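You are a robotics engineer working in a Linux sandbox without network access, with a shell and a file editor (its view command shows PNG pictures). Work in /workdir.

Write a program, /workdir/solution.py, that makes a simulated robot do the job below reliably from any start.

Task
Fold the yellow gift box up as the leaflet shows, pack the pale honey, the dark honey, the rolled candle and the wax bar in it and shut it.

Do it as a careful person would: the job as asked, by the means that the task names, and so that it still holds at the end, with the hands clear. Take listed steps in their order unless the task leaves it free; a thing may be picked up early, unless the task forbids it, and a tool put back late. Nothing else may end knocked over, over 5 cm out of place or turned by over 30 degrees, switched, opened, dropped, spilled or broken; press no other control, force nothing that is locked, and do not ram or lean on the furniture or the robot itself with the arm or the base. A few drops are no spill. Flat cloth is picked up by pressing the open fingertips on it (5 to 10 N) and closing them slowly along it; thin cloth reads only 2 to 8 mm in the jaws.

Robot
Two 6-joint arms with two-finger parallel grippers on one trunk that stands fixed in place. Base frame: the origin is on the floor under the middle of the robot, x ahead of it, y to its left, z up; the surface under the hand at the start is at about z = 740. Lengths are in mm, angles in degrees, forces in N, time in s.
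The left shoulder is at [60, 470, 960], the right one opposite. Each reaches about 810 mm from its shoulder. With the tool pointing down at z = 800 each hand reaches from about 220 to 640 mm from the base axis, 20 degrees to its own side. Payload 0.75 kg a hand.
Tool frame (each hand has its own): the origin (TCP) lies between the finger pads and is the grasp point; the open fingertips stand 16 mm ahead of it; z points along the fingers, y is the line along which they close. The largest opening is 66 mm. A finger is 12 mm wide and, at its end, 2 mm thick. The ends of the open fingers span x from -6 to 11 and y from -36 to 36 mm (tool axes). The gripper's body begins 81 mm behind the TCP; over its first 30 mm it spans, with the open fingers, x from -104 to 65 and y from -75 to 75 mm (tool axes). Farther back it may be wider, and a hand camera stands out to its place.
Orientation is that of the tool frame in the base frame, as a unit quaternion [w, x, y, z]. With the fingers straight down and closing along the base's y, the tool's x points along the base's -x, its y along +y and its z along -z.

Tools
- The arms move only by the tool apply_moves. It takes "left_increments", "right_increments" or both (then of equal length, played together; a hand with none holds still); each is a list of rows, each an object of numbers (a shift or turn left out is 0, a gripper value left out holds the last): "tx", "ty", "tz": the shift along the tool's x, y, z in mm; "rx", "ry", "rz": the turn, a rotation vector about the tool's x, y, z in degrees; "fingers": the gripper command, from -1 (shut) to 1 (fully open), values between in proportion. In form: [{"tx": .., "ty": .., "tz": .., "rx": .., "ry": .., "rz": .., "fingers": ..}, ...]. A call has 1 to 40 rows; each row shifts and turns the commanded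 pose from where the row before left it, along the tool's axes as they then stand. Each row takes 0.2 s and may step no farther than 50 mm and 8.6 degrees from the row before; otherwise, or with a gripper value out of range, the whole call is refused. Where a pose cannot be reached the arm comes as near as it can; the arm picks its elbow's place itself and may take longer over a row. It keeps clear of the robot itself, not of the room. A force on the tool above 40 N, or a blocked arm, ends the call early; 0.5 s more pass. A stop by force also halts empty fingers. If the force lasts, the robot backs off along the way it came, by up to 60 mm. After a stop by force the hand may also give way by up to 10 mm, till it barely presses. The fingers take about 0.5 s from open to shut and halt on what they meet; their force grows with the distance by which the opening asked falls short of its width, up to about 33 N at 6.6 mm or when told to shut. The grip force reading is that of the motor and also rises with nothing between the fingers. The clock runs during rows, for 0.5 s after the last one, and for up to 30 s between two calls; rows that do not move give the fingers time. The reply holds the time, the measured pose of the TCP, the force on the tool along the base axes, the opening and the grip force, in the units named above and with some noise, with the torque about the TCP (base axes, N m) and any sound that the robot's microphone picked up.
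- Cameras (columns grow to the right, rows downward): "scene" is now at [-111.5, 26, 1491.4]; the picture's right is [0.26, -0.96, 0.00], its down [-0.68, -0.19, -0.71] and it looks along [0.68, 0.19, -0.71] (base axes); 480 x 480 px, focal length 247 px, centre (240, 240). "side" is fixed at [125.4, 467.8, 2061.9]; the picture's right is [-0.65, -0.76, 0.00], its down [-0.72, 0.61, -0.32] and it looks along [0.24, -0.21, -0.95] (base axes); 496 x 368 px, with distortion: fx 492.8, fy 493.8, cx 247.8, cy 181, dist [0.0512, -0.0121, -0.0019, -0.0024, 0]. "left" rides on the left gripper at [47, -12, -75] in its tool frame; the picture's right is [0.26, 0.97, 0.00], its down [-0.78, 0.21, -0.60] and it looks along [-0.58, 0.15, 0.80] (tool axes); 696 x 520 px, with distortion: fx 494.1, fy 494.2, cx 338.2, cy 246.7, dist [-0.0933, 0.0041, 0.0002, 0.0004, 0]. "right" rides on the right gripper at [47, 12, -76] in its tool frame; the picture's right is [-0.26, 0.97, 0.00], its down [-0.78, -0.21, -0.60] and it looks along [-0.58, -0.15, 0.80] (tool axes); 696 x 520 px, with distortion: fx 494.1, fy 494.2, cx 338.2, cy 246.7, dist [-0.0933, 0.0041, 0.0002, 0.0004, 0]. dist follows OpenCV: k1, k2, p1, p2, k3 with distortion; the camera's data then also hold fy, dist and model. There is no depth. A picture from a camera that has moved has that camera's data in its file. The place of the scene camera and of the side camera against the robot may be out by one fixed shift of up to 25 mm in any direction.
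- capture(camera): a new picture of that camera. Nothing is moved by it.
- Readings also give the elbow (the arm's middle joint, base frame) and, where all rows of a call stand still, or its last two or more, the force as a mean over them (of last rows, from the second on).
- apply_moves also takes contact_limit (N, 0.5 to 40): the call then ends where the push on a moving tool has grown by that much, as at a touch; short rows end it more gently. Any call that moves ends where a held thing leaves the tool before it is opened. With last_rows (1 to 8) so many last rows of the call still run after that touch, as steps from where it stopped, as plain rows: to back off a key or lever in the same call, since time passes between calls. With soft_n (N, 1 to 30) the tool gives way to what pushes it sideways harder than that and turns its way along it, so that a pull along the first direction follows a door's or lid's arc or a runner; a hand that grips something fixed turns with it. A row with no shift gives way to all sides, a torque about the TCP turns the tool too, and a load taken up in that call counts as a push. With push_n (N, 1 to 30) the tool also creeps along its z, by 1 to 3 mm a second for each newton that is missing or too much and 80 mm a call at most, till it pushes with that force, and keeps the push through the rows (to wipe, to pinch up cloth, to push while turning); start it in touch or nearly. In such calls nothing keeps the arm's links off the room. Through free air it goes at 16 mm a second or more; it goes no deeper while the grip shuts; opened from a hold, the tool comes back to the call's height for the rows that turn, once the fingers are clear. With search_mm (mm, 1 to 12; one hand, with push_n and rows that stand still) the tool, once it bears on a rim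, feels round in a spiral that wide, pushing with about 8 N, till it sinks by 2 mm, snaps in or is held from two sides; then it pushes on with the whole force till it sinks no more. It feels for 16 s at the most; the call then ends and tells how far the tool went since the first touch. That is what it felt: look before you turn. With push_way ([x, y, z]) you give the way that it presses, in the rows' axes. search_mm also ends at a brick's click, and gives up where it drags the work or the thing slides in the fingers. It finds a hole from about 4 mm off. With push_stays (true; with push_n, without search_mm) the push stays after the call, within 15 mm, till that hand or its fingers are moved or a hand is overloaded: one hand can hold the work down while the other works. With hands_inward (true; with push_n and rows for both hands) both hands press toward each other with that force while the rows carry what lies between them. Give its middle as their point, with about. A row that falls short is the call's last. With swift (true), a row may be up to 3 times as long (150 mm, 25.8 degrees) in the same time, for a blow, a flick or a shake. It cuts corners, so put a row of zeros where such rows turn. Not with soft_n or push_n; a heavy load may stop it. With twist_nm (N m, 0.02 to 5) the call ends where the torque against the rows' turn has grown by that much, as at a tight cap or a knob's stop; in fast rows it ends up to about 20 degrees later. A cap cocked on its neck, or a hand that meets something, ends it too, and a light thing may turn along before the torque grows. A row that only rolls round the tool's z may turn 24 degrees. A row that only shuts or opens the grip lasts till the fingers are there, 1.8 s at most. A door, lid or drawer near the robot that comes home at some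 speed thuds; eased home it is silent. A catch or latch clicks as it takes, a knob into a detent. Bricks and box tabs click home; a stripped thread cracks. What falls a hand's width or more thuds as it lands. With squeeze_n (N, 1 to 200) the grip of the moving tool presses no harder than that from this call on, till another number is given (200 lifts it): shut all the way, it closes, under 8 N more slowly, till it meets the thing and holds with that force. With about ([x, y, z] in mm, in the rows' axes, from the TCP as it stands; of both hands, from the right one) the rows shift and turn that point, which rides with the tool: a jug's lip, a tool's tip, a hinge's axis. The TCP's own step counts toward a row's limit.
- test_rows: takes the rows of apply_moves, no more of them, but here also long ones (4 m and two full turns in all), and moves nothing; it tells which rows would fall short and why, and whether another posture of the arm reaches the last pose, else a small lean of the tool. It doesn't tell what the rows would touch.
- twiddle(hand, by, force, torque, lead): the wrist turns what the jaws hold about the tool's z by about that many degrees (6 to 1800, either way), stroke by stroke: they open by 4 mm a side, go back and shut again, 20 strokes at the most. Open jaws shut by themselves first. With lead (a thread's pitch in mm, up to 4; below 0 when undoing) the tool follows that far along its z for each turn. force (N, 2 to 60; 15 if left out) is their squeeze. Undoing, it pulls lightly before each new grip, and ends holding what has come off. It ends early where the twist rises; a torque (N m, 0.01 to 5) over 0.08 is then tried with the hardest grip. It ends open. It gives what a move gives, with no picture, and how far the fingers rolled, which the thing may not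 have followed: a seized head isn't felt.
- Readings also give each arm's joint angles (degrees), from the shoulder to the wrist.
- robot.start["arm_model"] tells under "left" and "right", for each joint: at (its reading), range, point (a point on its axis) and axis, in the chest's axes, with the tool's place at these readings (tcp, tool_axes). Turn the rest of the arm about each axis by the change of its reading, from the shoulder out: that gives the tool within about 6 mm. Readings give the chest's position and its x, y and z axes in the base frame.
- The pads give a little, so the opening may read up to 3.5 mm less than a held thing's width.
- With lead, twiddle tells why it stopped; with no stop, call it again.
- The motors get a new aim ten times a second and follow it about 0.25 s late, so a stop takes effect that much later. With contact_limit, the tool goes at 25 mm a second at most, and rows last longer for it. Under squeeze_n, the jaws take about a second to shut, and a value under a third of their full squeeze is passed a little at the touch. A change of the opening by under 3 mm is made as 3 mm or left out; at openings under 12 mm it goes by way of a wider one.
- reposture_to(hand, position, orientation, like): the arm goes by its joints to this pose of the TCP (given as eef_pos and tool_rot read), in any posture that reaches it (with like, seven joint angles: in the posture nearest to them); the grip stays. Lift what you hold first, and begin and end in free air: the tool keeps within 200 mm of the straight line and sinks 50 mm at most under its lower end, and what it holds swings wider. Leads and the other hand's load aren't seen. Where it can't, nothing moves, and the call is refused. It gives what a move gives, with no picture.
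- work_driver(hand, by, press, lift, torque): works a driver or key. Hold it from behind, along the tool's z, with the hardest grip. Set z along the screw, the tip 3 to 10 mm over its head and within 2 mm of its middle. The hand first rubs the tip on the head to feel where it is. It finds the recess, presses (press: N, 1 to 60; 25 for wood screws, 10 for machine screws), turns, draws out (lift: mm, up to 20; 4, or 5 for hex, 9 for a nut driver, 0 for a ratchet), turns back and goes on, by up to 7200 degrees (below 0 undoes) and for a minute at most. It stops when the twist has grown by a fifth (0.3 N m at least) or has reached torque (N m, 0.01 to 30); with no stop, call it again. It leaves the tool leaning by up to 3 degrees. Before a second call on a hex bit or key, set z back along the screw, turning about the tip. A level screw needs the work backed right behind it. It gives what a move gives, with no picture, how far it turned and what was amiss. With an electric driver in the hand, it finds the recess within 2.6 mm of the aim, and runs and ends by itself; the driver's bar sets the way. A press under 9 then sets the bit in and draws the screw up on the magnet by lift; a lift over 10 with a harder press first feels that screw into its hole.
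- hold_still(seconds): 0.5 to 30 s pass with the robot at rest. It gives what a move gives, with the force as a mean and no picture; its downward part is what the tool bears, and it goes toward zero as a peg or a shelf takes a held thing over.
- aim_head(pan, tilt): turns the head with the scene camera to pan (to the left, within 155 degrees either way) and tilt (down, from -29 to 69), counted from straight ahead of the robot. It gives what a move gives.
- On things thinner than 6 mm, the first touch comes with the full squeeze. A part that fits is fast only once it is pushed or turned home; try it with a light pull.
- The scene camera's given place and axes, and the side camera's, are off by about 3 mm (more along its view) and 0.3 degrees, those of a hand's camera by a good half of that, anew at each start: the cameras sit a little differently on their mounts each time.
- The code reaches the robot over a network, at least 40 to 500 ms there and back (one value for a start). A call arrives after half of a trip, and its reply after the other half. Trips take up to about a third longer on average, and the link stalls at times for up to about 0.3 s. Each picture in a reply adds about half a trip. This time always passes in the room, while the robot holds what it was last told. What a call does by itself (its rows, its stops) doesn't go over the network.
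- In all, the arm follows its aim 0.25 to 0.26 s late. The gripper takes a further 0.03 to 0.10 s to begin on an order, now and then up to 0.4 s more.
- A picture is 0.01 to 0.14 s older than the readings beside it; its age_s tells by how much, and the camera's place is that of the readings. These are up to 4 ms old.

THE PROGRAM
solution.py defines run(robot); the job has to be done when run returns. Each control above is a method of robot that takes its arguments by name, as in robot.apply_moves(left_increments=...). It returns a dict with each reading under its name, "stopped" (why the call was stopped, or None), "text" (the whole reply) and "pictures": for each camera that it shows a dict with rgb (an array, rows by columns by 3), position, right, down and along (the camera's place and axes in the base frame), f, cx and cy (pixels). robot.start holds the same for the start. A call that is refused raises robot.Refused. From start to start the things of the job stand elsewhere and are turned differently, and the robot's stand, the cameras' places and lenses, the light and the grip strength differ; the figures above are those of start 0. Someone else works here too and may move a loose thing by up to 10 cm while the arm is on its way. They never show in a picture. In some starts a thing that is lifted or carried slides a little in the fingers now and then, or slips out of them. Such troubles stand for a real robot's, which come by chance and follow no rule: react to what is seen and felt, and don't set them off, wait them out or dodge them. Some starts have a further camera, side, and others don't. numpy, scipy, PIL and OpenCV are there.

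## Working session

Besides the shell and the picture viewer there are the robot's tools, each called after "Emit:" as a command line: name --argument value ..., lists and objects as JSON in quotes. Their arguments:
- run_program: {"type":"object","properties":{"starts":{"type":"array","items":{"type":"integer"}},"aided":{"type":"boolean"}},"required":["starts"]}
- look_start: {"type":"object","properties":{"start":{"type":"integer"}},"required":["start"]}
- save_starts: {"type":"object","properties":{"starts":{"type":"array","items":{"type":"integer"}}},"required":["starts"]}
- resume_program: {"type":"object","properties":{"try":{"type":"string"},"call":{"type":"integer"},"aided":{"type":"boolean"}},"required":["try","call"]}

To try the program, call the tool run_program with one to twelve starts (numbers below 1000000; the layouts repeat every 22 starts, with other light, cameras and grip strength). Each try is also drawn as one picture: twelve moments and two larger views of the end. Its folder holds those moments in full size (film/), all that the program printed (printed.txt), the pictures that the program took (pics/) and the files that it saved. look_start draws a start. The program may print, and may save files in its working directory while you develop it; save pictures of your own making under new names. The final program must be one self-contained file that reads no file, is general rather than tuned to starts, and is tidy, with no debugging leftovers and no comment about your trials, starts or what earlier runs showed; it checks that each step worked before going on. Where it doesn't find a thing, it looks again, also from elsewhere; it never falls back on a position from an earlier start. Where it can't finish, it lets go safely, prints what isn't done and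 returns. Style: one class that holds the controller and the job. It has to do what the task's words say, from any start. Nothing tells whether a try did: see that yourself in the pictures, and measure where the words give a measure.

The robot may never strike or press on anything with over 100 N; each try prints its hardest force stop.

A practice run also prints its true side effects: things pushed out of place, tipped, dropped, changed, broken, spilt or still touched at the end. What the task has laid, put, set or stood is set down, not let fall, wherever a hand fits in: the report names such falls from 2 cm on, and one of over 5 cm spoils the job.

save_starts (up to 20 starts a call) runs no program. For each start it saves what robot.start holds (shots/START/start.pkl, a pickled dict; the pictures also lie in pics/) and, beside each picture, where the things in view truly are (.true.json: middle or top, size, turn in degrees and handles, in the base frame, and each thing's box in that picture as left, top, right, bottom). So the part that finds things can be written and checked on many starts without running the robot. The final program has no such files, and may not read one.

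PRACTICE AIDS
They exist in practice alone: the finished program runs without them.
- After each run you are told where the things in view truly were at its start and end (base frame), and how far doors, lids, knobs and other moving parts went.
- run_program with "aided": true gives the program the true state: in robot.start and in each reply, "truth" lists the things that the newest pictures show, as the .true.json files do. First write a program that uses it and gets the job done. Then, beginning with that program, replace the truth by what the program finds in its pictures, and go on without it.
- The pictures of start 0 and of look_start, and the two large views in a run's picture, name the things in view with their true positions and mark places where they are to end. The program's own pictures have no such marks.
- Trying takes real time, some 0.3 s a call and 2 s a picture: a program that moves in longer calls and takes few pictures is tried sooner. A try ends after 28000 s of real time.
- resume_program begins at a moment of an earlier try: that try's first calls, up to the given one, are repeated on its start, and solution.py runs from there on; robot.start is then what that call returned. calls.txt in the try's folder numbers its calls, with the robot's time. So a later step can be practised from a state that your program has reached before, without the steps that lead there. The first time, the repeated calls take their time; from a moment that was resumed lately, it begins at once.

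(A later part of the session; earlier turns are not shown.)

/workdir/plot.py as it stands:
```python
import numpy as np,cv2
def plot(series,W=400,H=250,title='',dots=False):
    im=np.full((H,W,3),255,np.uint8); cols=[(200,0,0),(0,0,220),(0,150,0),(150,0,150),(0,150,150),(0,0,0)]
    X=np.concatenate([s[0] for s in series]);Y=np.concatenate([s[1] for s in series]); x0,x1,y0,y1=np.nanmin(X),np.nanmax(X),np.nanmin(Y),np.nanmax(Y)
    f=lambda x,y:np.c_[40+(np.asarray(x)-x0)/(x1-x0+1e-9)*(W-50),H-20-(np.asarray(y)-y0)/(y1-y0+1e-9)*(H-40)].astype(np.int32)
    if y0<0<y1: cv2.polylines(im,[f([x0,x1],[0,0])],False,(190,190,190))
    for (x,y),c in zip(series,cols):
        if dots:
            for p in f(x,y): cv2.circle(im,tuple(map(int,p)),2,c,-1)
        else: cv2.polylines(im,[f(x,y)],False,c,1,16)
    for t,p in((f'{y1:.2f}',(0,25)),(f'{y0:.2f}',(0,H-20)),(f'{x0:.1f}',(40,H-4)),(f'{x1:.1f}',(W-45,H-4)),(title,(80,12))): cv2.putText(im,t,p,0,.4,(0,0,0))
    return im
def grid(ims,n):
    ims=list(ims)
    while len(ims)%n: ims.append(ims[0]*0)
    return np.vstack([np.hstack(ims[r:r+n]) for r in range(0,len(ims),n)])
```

View /workdir/v/a.png

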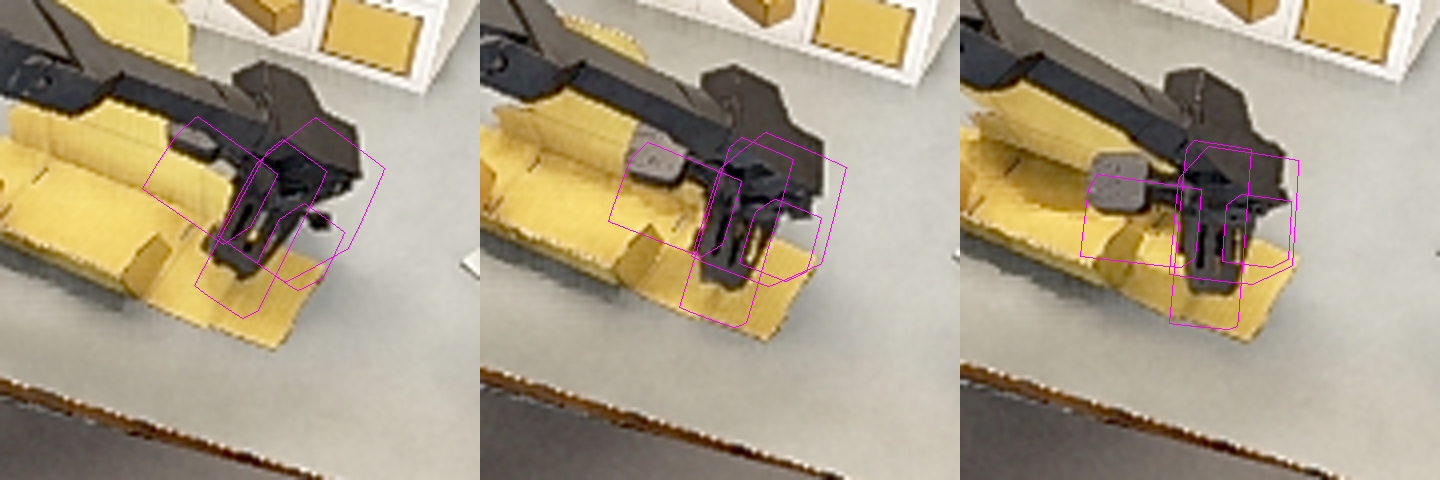

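```bash
cd /workdir && ls && cat lib3.py
```

```text
dry.py
job.txt
lay.py
lib0.py
lib1.py
lib2.py
lib3.py
man.py
man_old.py
mk.sh
ov.py
pics
plot.py
poses.pkl
pr.sh
runs
seg.py
shots
show.py
solution.py
start0
t1.py
t10.py
t11.py
t12.py
t13.py
t14.py
t15.py
t2.py
t3.py
t4.py
t5.py
t6.py
t7.py
t8.py
t9.py
tb.py
v
import numpy as np, cv2, pickle
from scipy.spatial.transform import Rotation as Rot
np.set_printoptions(precision=1,suppress=True,linewidth=200)
def qR(q): return Rot.from_quat([q[1],q[2],q[3],q[0]]).as_matrix()
def rv(v): return cv2.Rodrigues(np.radians(np.asarray(v,float)))[0]
def lg(R): return Rot.from_matrix(R).as_rotvec(degrees=True)
def Rx(a): return rv([a,0,0])
def Ry(a): return rv([0,a,0])
def Rz(a): return rv([0,0,a])
def T(R=np.eye(3),p=(0,0,0)):
    M=np.eye(4); M[:3,:3]=R; M[:3,3]=p; return M
def inv(M): return T(M[:3,:3].T,-M[:3,:3].T@M[:3,3])
def ap(M,P): return np.asarray(P,float)@M[:3,:3].T+M[:3,3]
DOWN=np.diag([-1.,1,-1])
J=[0,1,3,4,5,6]
def ry(a): c,s=np.cos(np.radians(a)),np.sin(np.radians(a)); return np.array([[c,0,s],[0,1,0],[-s,0,c]])
def rz(a): c,s=np.cos(np.radians(a)),np.sin(np.radians(a)); return np.array([[c,-s,0],[s,c,0],[0,0,1]])
class Kin:
    def __init__(s,start,h):
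        m=start['arm_model'][h]; s.rng=np.array(m['range'])[J]; s.sg=-1 if h=='left' else 1
        s.o=np.array([60,-470*s.sg+.1,960.2]); s.up=np.array([59.55,0,300]); s.fore=300.; s.hand=199.8
    def chain(s,q):
        R1=rz(s.sg*q[0]); R2=R1@ry(q[1]); R3=R2@ry(q[2]); R4=R3@rz(s.sg*q[3]); R5=R4@ry(q[4]); R6=R5@rz(s.sg*q[5])
        e=s.o+R2@s.up; w=e+R3[:,2]*s.fore
        return T(R6,w+R6[:,2]*s.hand),np.array([s.o,s.o,e,e+R3[:,2]*200,w,w+R6[:,2]*105]),np.array([s.sg*R1[:,2],R1[:,1],R1[:,1],s.sg*R3[:,2],R4[:,1],s.sg*R6[:,2]])
    def fk(s,q): return s.chain(q)[0]
    def jac(s,q):
        M,P,A=s.chain(q)
        return M,np.vstack([np.radians(np.cross(A,M[:3,3]-P)).T,A.T])
    def ik(s,G,like,branch=(1,-1)):
        w=G[:3,3]-G[:3,2]*s.hand-s.o; r=np.hypot(w[0],w[1]); d=np.linalg.norm(w); u=np.linalg.norm(s.up); a0=np.degrees(np.arctan2(s.up[0],s.up[2]))
        ac=lambda c:np.degrees(np.arccos(np.clip(c,-1,1))); az=np.degrees(np.arctan2(w[1],w[0]))
        q2=np.degrees(np.arctan2(r,w[2]))-ac((u*u+d*d-s.fore**2)/(2*u*d))-a0; q3=180-ac((u*u+s.fore**2-d*d)/(2*u*s.fore))+a0
        R=(rz(az)@ry(q2+q3)).T@G[:3,:3]; out=[]
        for b in branch:
            q4=np.degrees(np.arctan2(b*R[1,2],b*R[0,2])); q5=b*ac(R[2,2]); X=(rz(q4)@ry(q5)).T@R
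            q=np.array([s.sg*az,q2,q3,s.sg*q4,q5,s.sg*np.degrees(np.arctan2(X[1,0],X[0,0]))]); q[[3,5]]+=360*np.round((np.asarray(like)-q)[[3,5]]/360); out.append(q)
        q=min(out,key=lambda q:np.abs(q-like).sum())
        return q,max(0,d-u-s.fore+3,(s.rng[:,0]-q).max(),(q-s.rng[:,1]).max())
def campose(c): return T(Rot.from_matrix(np.array([c['right'],c['down'],c['along']]).T).as_matrix(),c['position'])
def Kd(c): return np.array([[c['f'],0,c['cx']],[0,c.get('fy',c['f']),c['cy']],[0,0,1.]]),np.array(c.get('dist',[0]*5),float)
def proj(c,Pc):
    K,d=Kd(c); z=np.maximum(Pc[...,2],1e-3); x=Pc[...,0]/z; y=Pc[...,1]/z; r=np.minimum(x*x+y*y,2.0)
    g=1+d[0]*r+d[1]*r*r+d[4]*r**3
    return np.stack([K[0,0]*(x*g+2*d[2]*x*y+d[3]*(r+2*x*x))+K[0,2],K[1,1]*(y*g+d[2]*(r+2*y*y)+2*d[3]*x*y)+K[1,2]],-1)
def rays(c,uv):
    K,d=Kd(c); u=cv2.undistortPoints(np.asarray(uv,float).reshape(-1,1,2),K,d).reshape(-1,2)
    return np.c_[u,np.ones(len(u))]
def tool(r,h): return T(qR(r[h+'_tool_rot']),r[h+'_eef_pos'])
def joints(r,h): return np.array(r[h+'_joint angles'])[J]
_out=[]
def say(*a): _out.append(' '.join(map(str,a))); open('out.txt','w').write('\n'.join(_out)+'\n')
TIP=T(p=[4,0,16])
def unit(v): v=np.asarray(v,float); return v/np.linalg.norm(v)
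def pose(p,axis=(0,0,-1),jaw=(0,1,0)):
    z=unit(axis); x=unit(np.cross(jaw,z)); return T(np.c_[x,np.cross(z,x),z],p)
def about(p,axis,a): R=rv(unit(axis)*a); return T(R,np.asarray(p,float)-R@p)
def sh(x=0,y=0,z=0): return T(p=[x,y,z])
FLIP=T(Rz(180))
def torq(kin,q):
    M,P,A=kin.chain(q); g=np.array([0,0,-9.81e-3])
    ms=[(1,.8,(P[1]+P[2])/2+.2*(P[2]-P[1])),(2,.32,P[2]+(P[3]-P[2])*.55),(3,.41,P[3]+(P[4]-P[3])*.5),(4,.12,P[4]+(P[5]-P[4])*.5),(5,.7,ap(M,[-12,0,-110]))]
    return np.array([sum(A[j]@np.cross(c-P[j],m*g) for k,m,c in ms if k>=j) for j in range(6)])
def lerp(A,G,t): return T(A[:3,:3]@rv(lg(A[:3,:3].T@G[:3,:3])*t),A[:3,3]+(G[:3,3]-A[:3,3])*t)
def sym(h): return h+[(x,-y) for x,y in h[::-1]]
PAN={'base':(None,None,None,sym([(-56.5,93.3),(56.5,93.3)])),
 'fw':('base',(-56.5,0),(0,1),sym([(-56.5,90),(-119.3,90)])),'bw':('base',(56.5,0),(0,-1),sym([(56.5,90),(119.5,90)])),
 'lid':('bw',(119.5,0),(0,-1),sym([(119.5,82),(229.2,82)])),
 'tuck':('lid',(229.2,0),(0,-1),sym([(229.2,78.2),(265,78.2),(273.1,76.7),(280.4,72.2),(285.3,65.6),(287.6,55.2)]))}
for k,s_ in(('l',1),('r',-1)):
    m=lambda P,a=1:[(x*a,y*s_) for x,y in P]; E_=[(59.8,90),(117.3,90),(115.8,117.2),(102.3,142.7),(64.3,142.7),(60,138.5)]
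    PAN[k+'fe']=('fw',(0,90*s_),(s_,0),m(E_,-1)); PAN[k+'be']=('bw',(0,90*s_),(s_,0),m(E_))
    PAN[k+'ow']=('base',(0,93.3*s_),(s_,0),m([(-58.2,93.3),(58.2,93.3),(58.2,156.3),(-58.2,156.3)]))
    PAN[k+'wt']=(k+'ow',(0,156.3*s_),(s_,0),m([(-54,156.3),(54,156.3),(54,163.2),(-54,163.2)]))
    PAN[k+'iw']=(k+'wt',(0,163.2*s_),(s_,0),m([(-53.9,163.2),(53.9,163.2),(51,224.4),(-51,224.4)]))
    PAN[k+'lw']=('lid',(0,82*s_),(s_,0),m([(122.8,82),(123.9,91),(127.7,100),(134.3,109.6),(143.8,118.9),(157.5,129.3),(169.2,136.4),(204.3,136.4),(223.6,82)]))
def panel(n,A):
    par,p,ax,_=PAN[n]
    return np.eye(4) if par is None else panel(par,A)@about([*p,1.4],[*ax,0],A.get(n,0))
def cuboid(x,y,d,st=6):
    g=np.stack(np.meshgrid(*[np.linspace(a,b,int((b-a)/st)+2) for a,b in(x,y,d)],indexing='ij'),-1); m=np.ones(g.shape[:3],bool); m[1:-1,1:-1,1:-1]=0
    return g[m]*[1,1,-1]
BODY=dict(rail=cuboid((-29,21),(-75,75),(97,127)),mount=cuboid((-108,-24),(-28,28),(97,150)),cam=cuboid((16,61),(-35,15),(78,125)),wrist=cuboid((-39,31),(-40,40),(127,230)))
FING=np.array([(u*min(5.2+.4*d,27),v*(2+.305*min(d,70)),-d) for d in np.r_[0:30:3,30:98:5] for u in np.linspace(-1,1,9) for v in(0,.5,1)])
def parts(w): return dict(BODY,fp=FING+[0,w/2,0],fm=(FING+[0,w/2,0])*[1,-1,1])
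def pdist(P,poly):
    a=np.array(poly,float); d=np.roll(a,-1,0)-a; r=P[:,None,:2]-a; t=np.clip((r*d).sum(2)/(d*d).sum(1),0,1)
    e=np.linalg.norm(r-t[...,None]*d,axis=2).min(1); c=d[:,0]*r[...,1]-d[:,1]*r[...,0]; e[(c>=0).all(1)|(c<=0).all(1)]=0
    return np.hypot(e,P[:,2]-1.4)-1.4
def clear(G,w,A,lim=8,skip=()):
    out={}
    for k,P in parts(w).items():
        P=ap(G,P)
        if P[:,2].min()<lim: out[k+'/table']=int(P[:,2].min())
        for n in PAN:
            if n in skip and k[0]=='f': continue
            d=pdist(ap(inv(panel(n,A)),P),PAN[n][3]).min()
            if d<lim: out[k+'/'+n]=int(round(d))
    return out
SAG=np.array([0,.166,.134,.6,.4,0]); FR0=np.array([.21,.63,.46,.2,.29,.31]); FR1=np.array([0,.083,0,.107,.18,0]); STIFF=np.array([2.5,4.2,7,.8,2.5,.5])
class Arm:
    def __init__(s,start,h):
        s.h=h; s.kin=Kin(start,h); s.cmd=tool(start,h); s.cam=inv(s.cmd)@campose(start['pictures'][h]); s.loose=True
        s.off=np.zeros(6); s.shift=np.zeros(3); s.bias=np.zeros(6); s.q=s.read(start); s.dir=np.zeros(6); s.f=1
    def tip(s,q): return T(p=s.shift)@s.kin.fk(q+s.off)@TIP
    def solve(s,G,q):
        q,e=s.kin.ik(T(p=-s.shift)@G@inv(TIP),q+s.off); return q-s.off,e
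    def read(s,r): return s.kin.ik(tool(r,s.h),joints(r,s.h))[0]
    def lead(s,q,F=None):
        t=torq(s.kin,q); ff=np.zeros(6) if F is None else s.kin.jac(q)[1][:3].T@np.array(F,float)*.0573; d=s.dir
        return ff/STIFF+(FR0+FR1*np.abs(t-ff))*d-SAG*t+s.bias
    def row(s,q,f,F=None):
        s.dir=np.clip(s.dir+(q-s.est)/(.06 if F is None else .4),-1,1); s.est=s.q=q
        G=s.kin.fk(q+s.lead(q,F)); D=inv(s.cmd)@G; n=int(max(np.linalg.norm(D[:3,3])/48,np.linalg.norm(lg(D[:3,:3]))/8.4))+1; out=[]; A=s.cmd
        for i in range(1,n+1):
            M=lerp(A,G,i/n); D=inv(s.cmd)@M; s.cmd=M
            out.append(dict(zip(('tx','ty','tz','rx','ry','rz','fingers'),map(float,np.r_[D[:3,3],lg(D[:3,:3]),f]))))
        s.f=f; return out
def short(k): return {'lid':'lid','tuck flap':'tuck','lid flap':'tuck'}.get(k,''.join(w[0] for w in k.split()))
PIV={'row':(0,-93.3),'low':(0,93.3),'fw':(-56.5,0),'bw':(56.5,0)}
class C:
    v=0
    def __init__(s,robot,state=None):
        s.r=robot; s.last=robot.start; s.log=[]; s.n=0; s.states={}; s.A={}; s.h='L'; s.slip=np.zeros(3); s.corr=np.zeros(3); s.F=np.zeros(3); s.dry=type(robot).__name__=='Mock'
        if state:
            d,s.box,s.A=pickle.loads(state); s.a={}
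            for h in d: s.a[h]=a=Arm.__new__(Arm); a.__dict__=d[h]; a.kin=Kin(robot.start,a.h)
        else: s.a={h[0].upper():Arm(robot.start,h) for h in('left','right')}
    @property
    def arm(s): return s.a[s.h]
    def now(s): return inv(s.box)@s.arm.tip(s.arm.read(s.last))
    def aim(s): return inv(s.box)@s.arm.tip(s.arm.q)
    def width(s): return s.last[s.arm.h+'_gripper_width']
    def path(s,Gs,step=25,turn=5.5):
        a=s.arm; A=s.aim(); q=a.q; out=[]
        for G in Gs:
            n=int(max(1,np.ceil(np.linalg.norm(G[:3,3]-A[:3,3])/step-1e-3),np.ceil(np.linalg.norm(lg(A[:3,:3].T@G[:3,:3]))/turn-1e-3)))
            for i in range(1,n+1):
                q1,e=a.solve(s.box@lerp(A,G,i/n),q); m=int(np.ceil(np.abs(q1-q).max()/(1.6*turn)+1e-6))
                out+=[q+(q1-q)*j/m for j in range(1,m+1)]; q=q1
                if e>1: say('unreachable',q,round(e))
            A=G
        return out
    def play(s,qs,w=None,F=None,learn=False,**k):
        a=s.arm; q0=a.read(s.last); a.est=(q0 if F is None else a.q).copy(); F=None if F is None else s.box[:3,:3]@F
        fs=np.full(len(qs),a.f) if w is None else np.interp(np.linspace(0,1,len(qs)+1)[1:],np.linspace(0,1,np.size(w)),np.minimum(np.atleast_1d(w)/33-1,1))
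        rows=[r for q,f in zip(qs,fs) for r in a.row(q,f,F)]
        for i in range(0,len(rows),40):
            s.last=s.r.apply_moves(**{a.h+'_increments':rows[i:i+40]},**k); s.n+=1
            if s.last['stopped']:
                say(s.n,'STOP',s.last['stopped'][:110]); a.q=a.read(s.last); a.cmd=tool(s.last,a.h); a.bias=a.bias-a.lead(a.q); a.loose=True; break
        if learn:
            q1=a.read(s.last); a.bias+=np.where((np.abs(q1-q0)>.25)|((a.q-q1)*a.dir>0),.7,0)*(a.q-q1)
        s.keep()
        ex=[l for l in s.last['text'].split('\n') if l and not l.startswith(('left','right','clock','chest','head','stop'))]
        if ex: say(s.n,'text:',ex)
    def go(s,Gs,w=None,step=25,turn=5.5,**k): s.play(s.path([Gs] if isinstance(Gs,np.ndarray) else Gs,step,turn),w,**k)
    def settle(s,G,w=None,n=2):
        s.go(G,w); G=G if isinstance(G,np.ndarray) else G[-1]
        for _ in range(n):
            if np.linalg.norm(s.now()[:3,3]-G[:3,3])<1.0: break
            a=s.arm; e=a.q-a.read(s.last); a.bias+=np.where(e*a.dir>0,.8,0)*e; s.go(G)
        if not s.arm.loose: s.arm.bias*=.5
    def press(s,F,**k):
        a=s.arm; a.dir[1:3]=np.clip(a.kin.jac(a.q)[1][:3].T@s.box[:3,:3]@F*.0573,-1,1)[1:3]; s.play([a.q]*2,F=F,**k)
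    def bear(s,Gs,F,w=None,**k):
        """in firm contact: the path rides on where the tip has really got to"""
        a=s.arm; F=np.array(F,float); s.go([T(p=s.slip)@G for G in Gs],w,turn=3,F=F+s.corr,**k)
        if s.dry: return
        if s.last['stopped']: s.slip=(s.now()-Gs[-1])[:3,3]; a.bias*=0; return
        s.slip=(s.now()-Gs[-1])[:3,3]; a.q=a.solve(s.box@T(p=s.slip)@Gs[-1],a.q)[0]
        s.F=-s.box[:3,:3].T@s.last[a.h+'_force']; s.corr[2]=np.clip(s.corr[2]+.4*(F-s.F)[2],-8,8)
    def wait(s,t): s.last=s.r.hold_still(seconds=t); s.n+=1; s.keep()
    def best(s,Gs,flips=(0,1)):
        """flip and start posture with the widest joint margins along the poses"""
        a=s.arm; out=[]
        for f in flips:
            for b in(1,-1):
                q=np.zeros(6); qs=[]
                for G in Gs:
                    G=T(p=-a.shift)@s.box@G@(FLIP if f else np.eye(4))@inv(TIP); q,e=a.kin.ik(G,q,(b,)); qs.append(q)
                qs=np.array(qs); m=min((qs-a.kin.rng[:,0]).min(),(a.kin.rng[:,1]-qs).min(),np.abs(qs[:,4]).min(),qs[:,2].min()-15); out.append((m-.01*np.abs(qs[:,3]).max(),f,qs-a.off))
        return max(out,key=lambda o:o[0])
    def jump(s,G,like=None):
        a=s.arm; q,e=a.solve(s.box@G,a.q if like is None else np.array(like,float)); a.bias=np.zeros(6); a.dir=np.zeros(6); qc=q+a.lead(q); M=a.kin.fk(qc)
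        s.last=s.r.reposture_to(hand=a.h,position=M[:3,3].tolist(),orientation=np.roll(Rot.from_matrix(M[:3,:3]).as_quat(),1).tolist(),like=np.insert(qc,2,0).tolist()); s.n+=1
        a.cmd=M; a.q=q; a.loose=False; s.keep()
        if e>1 or s.last['stopped'] or np.abs(a.read(s.last)-q).max()>3: say('jump',q,e,a.read(s.last)-q,s.last['stopped'])
    def swing(s,q1,w=None):
        """by the joints, in free air"""
        q=s.arm.q; n=int(np.ceil(np.abs(q1-q).max()/1.5))+1; qs=[]; A=s.arm.kin.fk(q)
        for i in range(1,n+1):
            qi=q+(q1-q)*i/n; G=s.arm.kin.fk(qi)
            if i==n or np.linalg.norm(G[:3,3]-A[:3,3])>22 or np.linalg.norm(lg(A[:3,:3].T@G[:3,:3]))>4.5: qs.append(qi); A=G
        s.play(qs,w)
    def keep(s): s.states[s.n]=pickle.dumps(({h:{k:v for k,v in a.__dict__.items() if k!='kin'} for h,a in s.a.items()},s.box,s.A)); pickle.dump(s.states,open('states.pkl','wb'))
    def truth(s): return {short(t['name'].replace('yellow gift box ','')) if 'gift box ' in t['name'] else t['name']:t for t in s.last.get('truth',[])}
    def rep(s,tag=''):
        t=s.truth(); b=t.get('yellow gift box'); B=inv(s.box); A={k:round(v['now']) for k,v in t.items() if 'now' in v}
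        ch={k:v for k,v in A.items() if abs(v-s.A.get(k,0))>1.5}; s.A.update(ch); yaw=np.degrees(np.arctan2(s.box[1,0],s.box[0,0]))
        say(s.n,tag,s.aim()[:3,3].round(),'e',(s.now()-s.aim())[:3,3],'F',(B[:3,:3]@s.last[s.arm.h+'_force']).round(),'w',s.width(),'g',round(s.last[s.arm.h+'_grasp_force']),'box',*((ap(B,b['centre']).round(),int((b['yaw']+90-yaw+90)%180-90),b['tilt']) if b else ''),' '.join(f'{k}={v}' for k,v in ch.items())); s.keep()
    def snap(s,c,tag=''):
        r=s.r.capture(camera=c); s.n+=1; p=dict(r['pictures'][c]); s.last=dict(s.last,truth=r.get('truth',[]))
        s.log.append(dict(tag=tag,cam=c,pic=p,read={k:v for k,v in s.last.items() if k!='pictures'},n=s.n,box=s.box,tip=s.box@s.now(),A=dict(s.A))); s.keep()
        pickle.dump(dict(log=s.log),open('log.pkl','wb')); return p
    def rebox(s):
        if s.dry: return
        t=s.truth(); A=[(0,0)]; b=t['yellow gift box']; Bq=[b['centre'][:2]]
        for n,p in PIV.items():
            if n in t: A.append(p); Bq.append(t[n]['pivot'][:2])
        A=np.array(A,float);Bq=np.array(Bq); a=A-A.mean(0);q=Bq-Bq.mean(0); num=(a[:,0]*q[:,1]-a[:,1]*q[:,0]).sum(); den=(a*q).sum(); y=np.radians(b['yaw']+90)
        if np.cos(y)*s.box[0,0]+np.sin(y)*s.box[1,0]<0: y+=np.pi
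        R=Rz(np.degrees(np.arctan2(num+1e4*np.sin(y),den+1e4*np.cos(y)))); s.box=T(R,np.r_[Bq.mean(0)-R[:2,:2]@A.mean(0),740]); s.keep()
def resume(robot,run,n):
    import glob
    c=C(robot,pickle.load(open(glob.glob(f'/workdir/runs/{run:03d}_*/states.pkl')[0],'rb'))[n]); c.n=n; return c
def start0(robot):
    if 'left' not in robot.start['pictures']: robot.start['pictures']=pickle.load(open('/workdir/shots/0/start.pkl','rb'))['pictures']
    c=C(robot); c.box=T(Rz(-14.45),[401,294,740])
    c.a['L'].off=np.array([-.21,-.02,.08,0,1.49,-1.39]); c.a['L'].shift=np.array([4.4,-1.1,0])
    c.a['R'].off=np.array([-.71,-.29,.12,1.76,.97,1.24])
    return c
```

```bash
cd /workdir && cat man.py && cat mk.sh && cat job.txt; cat pr.sh; cat show.py
```

```text
class Halt(Exception): pass
def run(robot):
    try: job(robot)
    except Halt as e: say('HALT',e)
def S(a): return np.sin(np.radians(a))
def Co(a): return np.cos(np.radians(a))
I4=np.eye(4)
def need(c,k,lo,hi=999):
    if not c.dry and not lo<=c.A.get(k,0)<=hi: c.snap('side'); c.snap('left'); raise Halt(f'{k} {c.A.get(k,0)}')
def plan(c,Gs,flips=(0,1),tag=''):
    m,f,qs=c.best(Gs,flips); say('best',tag,round(m),f,qs[0].round())
    if m<2: raise Halt('margin')
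    return (FLIP if f else I4),qs[0]
def column(c,q,top):
    """postures straight up from q, the wrist kept within its range"""
    a=c.arm; G=a.tip(q); dz=max(1,top+740-G[2,3]); qs=[]
    for z in np.linspace(0,dz,int(dz/22)+2): q=a.solve(sh(z=z)@G,q)[0]; qs.append(np.r_[q[:4],np.clip(q[4],-95,112),q[5]])
    return qs
def travel(c,q,w=None,top=255):
    """over the box to the posture q"""
    a=c.arm; other=q[4]*a.q[4]<0 or a.loose; top+=45*other; down=column(c,q,top)[::-1]
    c.play(column(c,a.q,top),w)
    if other: c.jump(inv(c.box)@a.tip(down[0]),down[0])
    else: c.swing(down[0])
    c.play(down)
    if not c.dry and np.abs(a.read(c.last)-q).max()>5: raise Halt(f'off {a.read(c.last)-q}')
def see(c,tag=''): c.snap('side',tag); c.rep(tag); c.rebox()
def steer(c,goal,F=18):
    a,b=np.array([66,136,2.8]),np.array([110,97,2.8]); G=pose((a+b)/2,jaw=a-b); w=np.linalg.norm(a-b)-2; D=inv(c.box)@goal
    path=[lerp(I4,D,t)@G for t in np.linspace(0,1,7)]; X,q=plan(c,[sh(z=60)@G]+path); path=[P@X for P in path]
    c.swing(q,w); c.settle(sh(z=6)@path[0]); c.go(path[0],step=2); c.press([0,0,-F]); c.rep('press'); c.slip=np.zeros(3); c.corr=np.zeros(3)
    for P in path[1:]: c.go(P,step=8,turn=2,F=[0,0,-F])
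    c.go([sh(z=6)@path[-1],sh(z=60)@path[-1]],step=10); c.box=goal; see(c,'steered')
def straddle(c,crease,out,w,then,flips,back=4,l0=-2.6,N=21):
    """jaws across a crease: one fingertip on the card behind it, the other beyond the flap's edge"""
    out=np.array(out,float); ax=np.cross(out,[0,0,1]); B=np.array([*crease,0])-out*back
    def Q0(z,l,w): return about(B+[0,0,z]-out*(2 if l>0 else 0),ax,l)@pose(B+[0,0,z]+out*w/2,jaw=out)
    X,q=plan(c,[Q0(70,0,66)]+then(Q0),flips); Q=lambda *a:Q0(*a)@X
    c.swing(q,w); c.settle(Q(8,l0,w)); c.go(Q(2.6,l0,w),step=2); c.press([0,0,-N]); c.slip=np.zeros(3); c.corr=np.zeros(3)
    return Q
def stroke(c,crease,out,name,L,rest=0,to=57,flips=(0,1),N=21,H=4,sq=10,da=8,gap=2,back=4,grip=True):
    """raises a flap; gives the tool's pose once the flap stands upright between the jaws"""
    out=np.array(out,float); rest=rest if rest>3 else 0; reach=L*Co(rest)+1.4*S(rest); back=7.5 if rest>24 and grip else back; w0=min(66,reach+back+gap+(4 if rest else 0)); back=min(back,w0-reach-gap); l0=-2.6
    Q=straddle(c,crease,out,w0,lambda Q:[Q(2.8,l,62) for l in range(0,to,5)],flips,back,l0,N); F=np.array([0,0,-N]); FH=F-out*H
    def note(a): return f"{a}:{c.truth().get(name,{}).get('now',0):.0f},{c.width():.1f},g{c.last['left_grasp_force']:.0f},F{c.F@out:.0f},{-c.F[2]:.0f},s{c.slip@out:.1f}"
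    if rest>24 and grip:
        ws=np.linspace(w0,40,8); c.bear([Q(2.4,l0,u) for u in np.r_[ws[1:],40,40]],F,np.r_[ws,40,40],squeeze_n=10); tr=[note('try')]
        if c.width()<44:
            ws=np.linspace(40,10,8); c.bear([Q(2.4,-1,u) for u in ws[1:]],F*.8,ws); say(*tr,note('shut')); return Q
    else:
        w1=back+reach-1; c.bear([Q(2.4,l0,u) for u in np.interp(range(7),[0,4],[w0,w1])],FH,w1-(8 if rest else 2),squeeze_n=7); tr=[note('sq')]
    w=c.width() if not c.dry else reach
    for a in np.r_[3,10:to-3:da,to]:
        c.bear([Q(2.4,a,w)],FH,w-7,squeeze_n=sq if 3<a<20 else 8); tr.append(note(a))
        if (c.width()<w-5.5 and c.last['left_grasp_force']<2.5 or c.last['stopped']) and not c.dry: tr.append('LOST'); break
    else: c.wait(3)
    ws=np.interp(range(5),[0,2],[c.width(),min(66,w+8)]); c.corr*=0; c.bear([Q(2.4,a,u) for u in ws],[0,0,-12],ws[-1]); say(*tr,note('o'))
    P=c.aim(); c.go([sh(z=3)@P,sh(z=10)@P,sh(z=30)@P,Q(90,0,60)])
    if c.arm.loose: c.jump(Q(90,0,60))
    see(c,name)
def frontwall(c,Y=-40):
    for k in range(4):
        G=stroke(c,(-56.5,Y),(-1,0,0),'fw',62.8,c.A.get('fw',0) if not c.dry else 28*k)
        if G is not None: break
    else: raise Halt('fw')
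    for l,w in((15,10),(30,10),(42,7),(51,7),(51,4),(51,4)): c.bear([G(2.4,l,w)]*(1+(w<5)),[0,0,-14],w if w>4 else 0,squeeze_n=7); c.rep(l)
    c.wait(4); c.rep('held'); c.bear([G(2.4,20,16),G(2.4,0,30)],[0,0,-10],[10,30]); P=c.aim(); c.go([sh(z=4)@P,sh(z=100)@P]); see(c,'off')
def backwall(c,mid,s=1,sg=52):
    n='lbe' if s>0 else 'rbe'
    for k in range(3):
        r=c.A.get(n,0) if not c.dry else [0,27,45][k]
        if r>24: break
        stroke(c,(85,90*s),(0,s,0),n,52.7,r,to=54,N=22,grip=False)
    need(c,n,24); G0=pose([98,122*s,1.4],[-Co(sg),-s*S(sg),0],[0,0,1])
    H0=lambda th,e,dz=0:sh(z=dz)@panel(n,{'bw':th,n:e})@G0
    path=[(0,48,0),(20,42,0),(40,33,0),(60,22,0),(80,8,-1),(100,-5,-2),(120,-17,-2),(130,-20,-2),(140,-24,-2),(148,-27,-2)]; D=inv(c.box)@mid; Ds=[lerp(I4,D,min(1,i/3)) for i in range(len(path))]
    X,q=plan(c,[sh(z=60)@H0(0,48)@sh(z=-50)]+[d@H0(*p) for d,p in zip(Ds,path)]); H=lambda *a:H0(*a)@X; pre=H(0,48)
    c.swing(q,54); c.settle([pre@sh(z=-50),pre]);  c.go([pre]*5,[54,0],squeeze_n=200); c.rep('grip')
    c.go([d@H(*p) for d,p in zip(Ds,path)],turn=3); c.box=mid
    c.wait(4); c.rep('held')
    c.go([H(120,-15,-1),H(86,0)],turn=3); c.go([H(86,0)]*2,24); c.rep('open'); c.go(H(86,0)@sh(z=-60)); see(c,'off')
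def earpose(sx,s,B,al,be,ph,w):
    """B: pinning fingertip (u from the wall, v from the ear's hinge); al, be: lean outward and away from the wall; ph: roll"""
    U,V=np.array([-sx,0,0.]),np.array([0,s,0.]); up=unit(U*np.tan(np.radians(be))+V*np.tan(np.radians(al))+[0,0,1])
    j=-U*Co(ph)-V*S(ph); j[2]=-(j@up)/up[2]; j=unit(j); G=pose(np.array([56.5*sx,90*s,2.8])+U*B[0]+V*B[1]+j*w/2,-up,j)
    return sh(z=5.2*abs(G[2,0])+2*max(j[2],0))@G
def dense(K,n=4): K=np.array(K,float); return np.array([np.interp(np.arange(0,len(K)-1+1e-6,1/n),range(len(K)),K[:,i]) for i in range(K.shape[1])]).T
def carry(c,goal,over=0,Y=-35):
    a=c.A.get('fw',80); H=lambda th:panel('fw',dict(fw=th))@pose([-56.5-20,Y,1.4],[1,0,0],[0,0,1]); D=inv(c.box)@goal
    path=[lerp(I4,D,t)@H(a) for t in np.linspace(0,1,5)]; X,q=plan(c,[H(a)@sh(z=-80)]+path+([D@H(over)] if over else []))
    travel(c,q,30); c.settle(H(a)@X); c.go([H(a)@X]*3,0,squeeze_n=200); c.go([sh(z=1)@P@X for P in path],step=12,turn=3); c.box=goal; c.rep('carried')
    if over: c.go(sh(z=-1)@H(over)@X,turn=3); c.rep('over'); c.wait(4); a=84
    c.go(H(a)@X,turn=3); c.go([H(a)@X]*2,30); c.go(H(a)@X@sh(z=-80)); see(c,'carry')
def ear(c,n,B=(46,36),K=[(36,2,0,66),(33,16,15,28),(22,22,50,28),(2,18,60,66)],N=13):
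    sx=1 if n[1]=='b' else -1; s=1 if n[0]=='l' else -1; ks=dense(K,8); Gs=[earpose(sx,s,B,*k) for k in ks]; F=[0,0,-N]
    X,q=plan(c,[Gs[0]@sh(z=-80)]+Gs[::2],(int(s<0),),tag=n); Gs=[G@X for G in Gs]
    travel(c,q,66); c.settle([Gs[0]@sh(z=-40),sh(z=6)@Gs[0]]); c.go(Gs[0],step=2); c.press(F); c.slip=np.zeros(3); c.corr=np.zeros(3); c.rep('press')
    m=2 if c.v else 4
    for i in range(1,len(ks),m):
        c.bear(Gs[i:i+m],F,ks[i-1:i+m,3],squeeze_n=20)
        if c.v:
            c.snap('scene'); c.rep(ks[i+m-1]); say(clear(c.now(),c.width(),c.A,14,skip=('base','row','low',n)))
            if i>12: raise Halt('enough')
    c.wait(3); c.rep('top'); ws=np.linspace(66,25,7)
    c.bear([earpose(sx,s,B,*K[-1][:3],w)@X for w in ws[1:]],[0,0,-N*.7],ws); P=c.aim(); c.go([sh(z=5)@P,sh(z=100)@P]); see(c,n); need(c,n,65)
cd /workdir; cat lib3.py man.py - > solution.py; python3 dry.py $1 && sed 's/  */ /g' /tmp/dry/out.txt | grep -E "^(jump|unreach|CLR|best)" | head -${2:-12}
def job(robot):
    c=resume(robot,49,139); c.v=1
    if c.dry: c.jump(c.aim())
    for n in('rbe','lbe'): ear(c,n)
d=$(ls -d /workdir/runs/* | tail -1); echo $d; cat $d/out.txt | sed 's/  */ /g' | cut -c1-${1:-230}
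import sys,glob,pickle,cv2,numpy as np
from plot import grid
run=sorted(glob.glob('runs/*'))[-1] if len(sys.argv)<2 or sys.argv[1]=='-' else glob.glob(f'runs/{sys.argv[1]}*')[0]
n=int(sys.argv[2]) if len(sys.argv)>2 else 4
L=pickle.load(open(run+'/log.pkl','rb'))['log']
if len(sys.argv)>3: L=[L[i] for i in eval(sys.argv[3])]
W=int(sys.argv[4]) if len(sys.argv)>4 else 348; H=W*3//4; ims=[]
for l in L:
    im=l['pic']['rgb'][...,::-1]
    if l['cam'] in('left','right'): im=im[::-1,::-1]
    if l['cam']=='side': im=im[90:330,90:410]
    if l['cam']=='scene': im=im[150:345,100:360]
    im=cv2.resize(im,(W,H),interpolation=cv2.INTER_AREA if im.shape[1]>W else cv2.INTER_CUBIC).copy(); cv2.putText(im,f"{l['n']} {l['tag']}",(3,14),0,.5,(255,0,255),2); ims.append(im)
cv2.imwrite('v/a.png',grid(ims,n))
```

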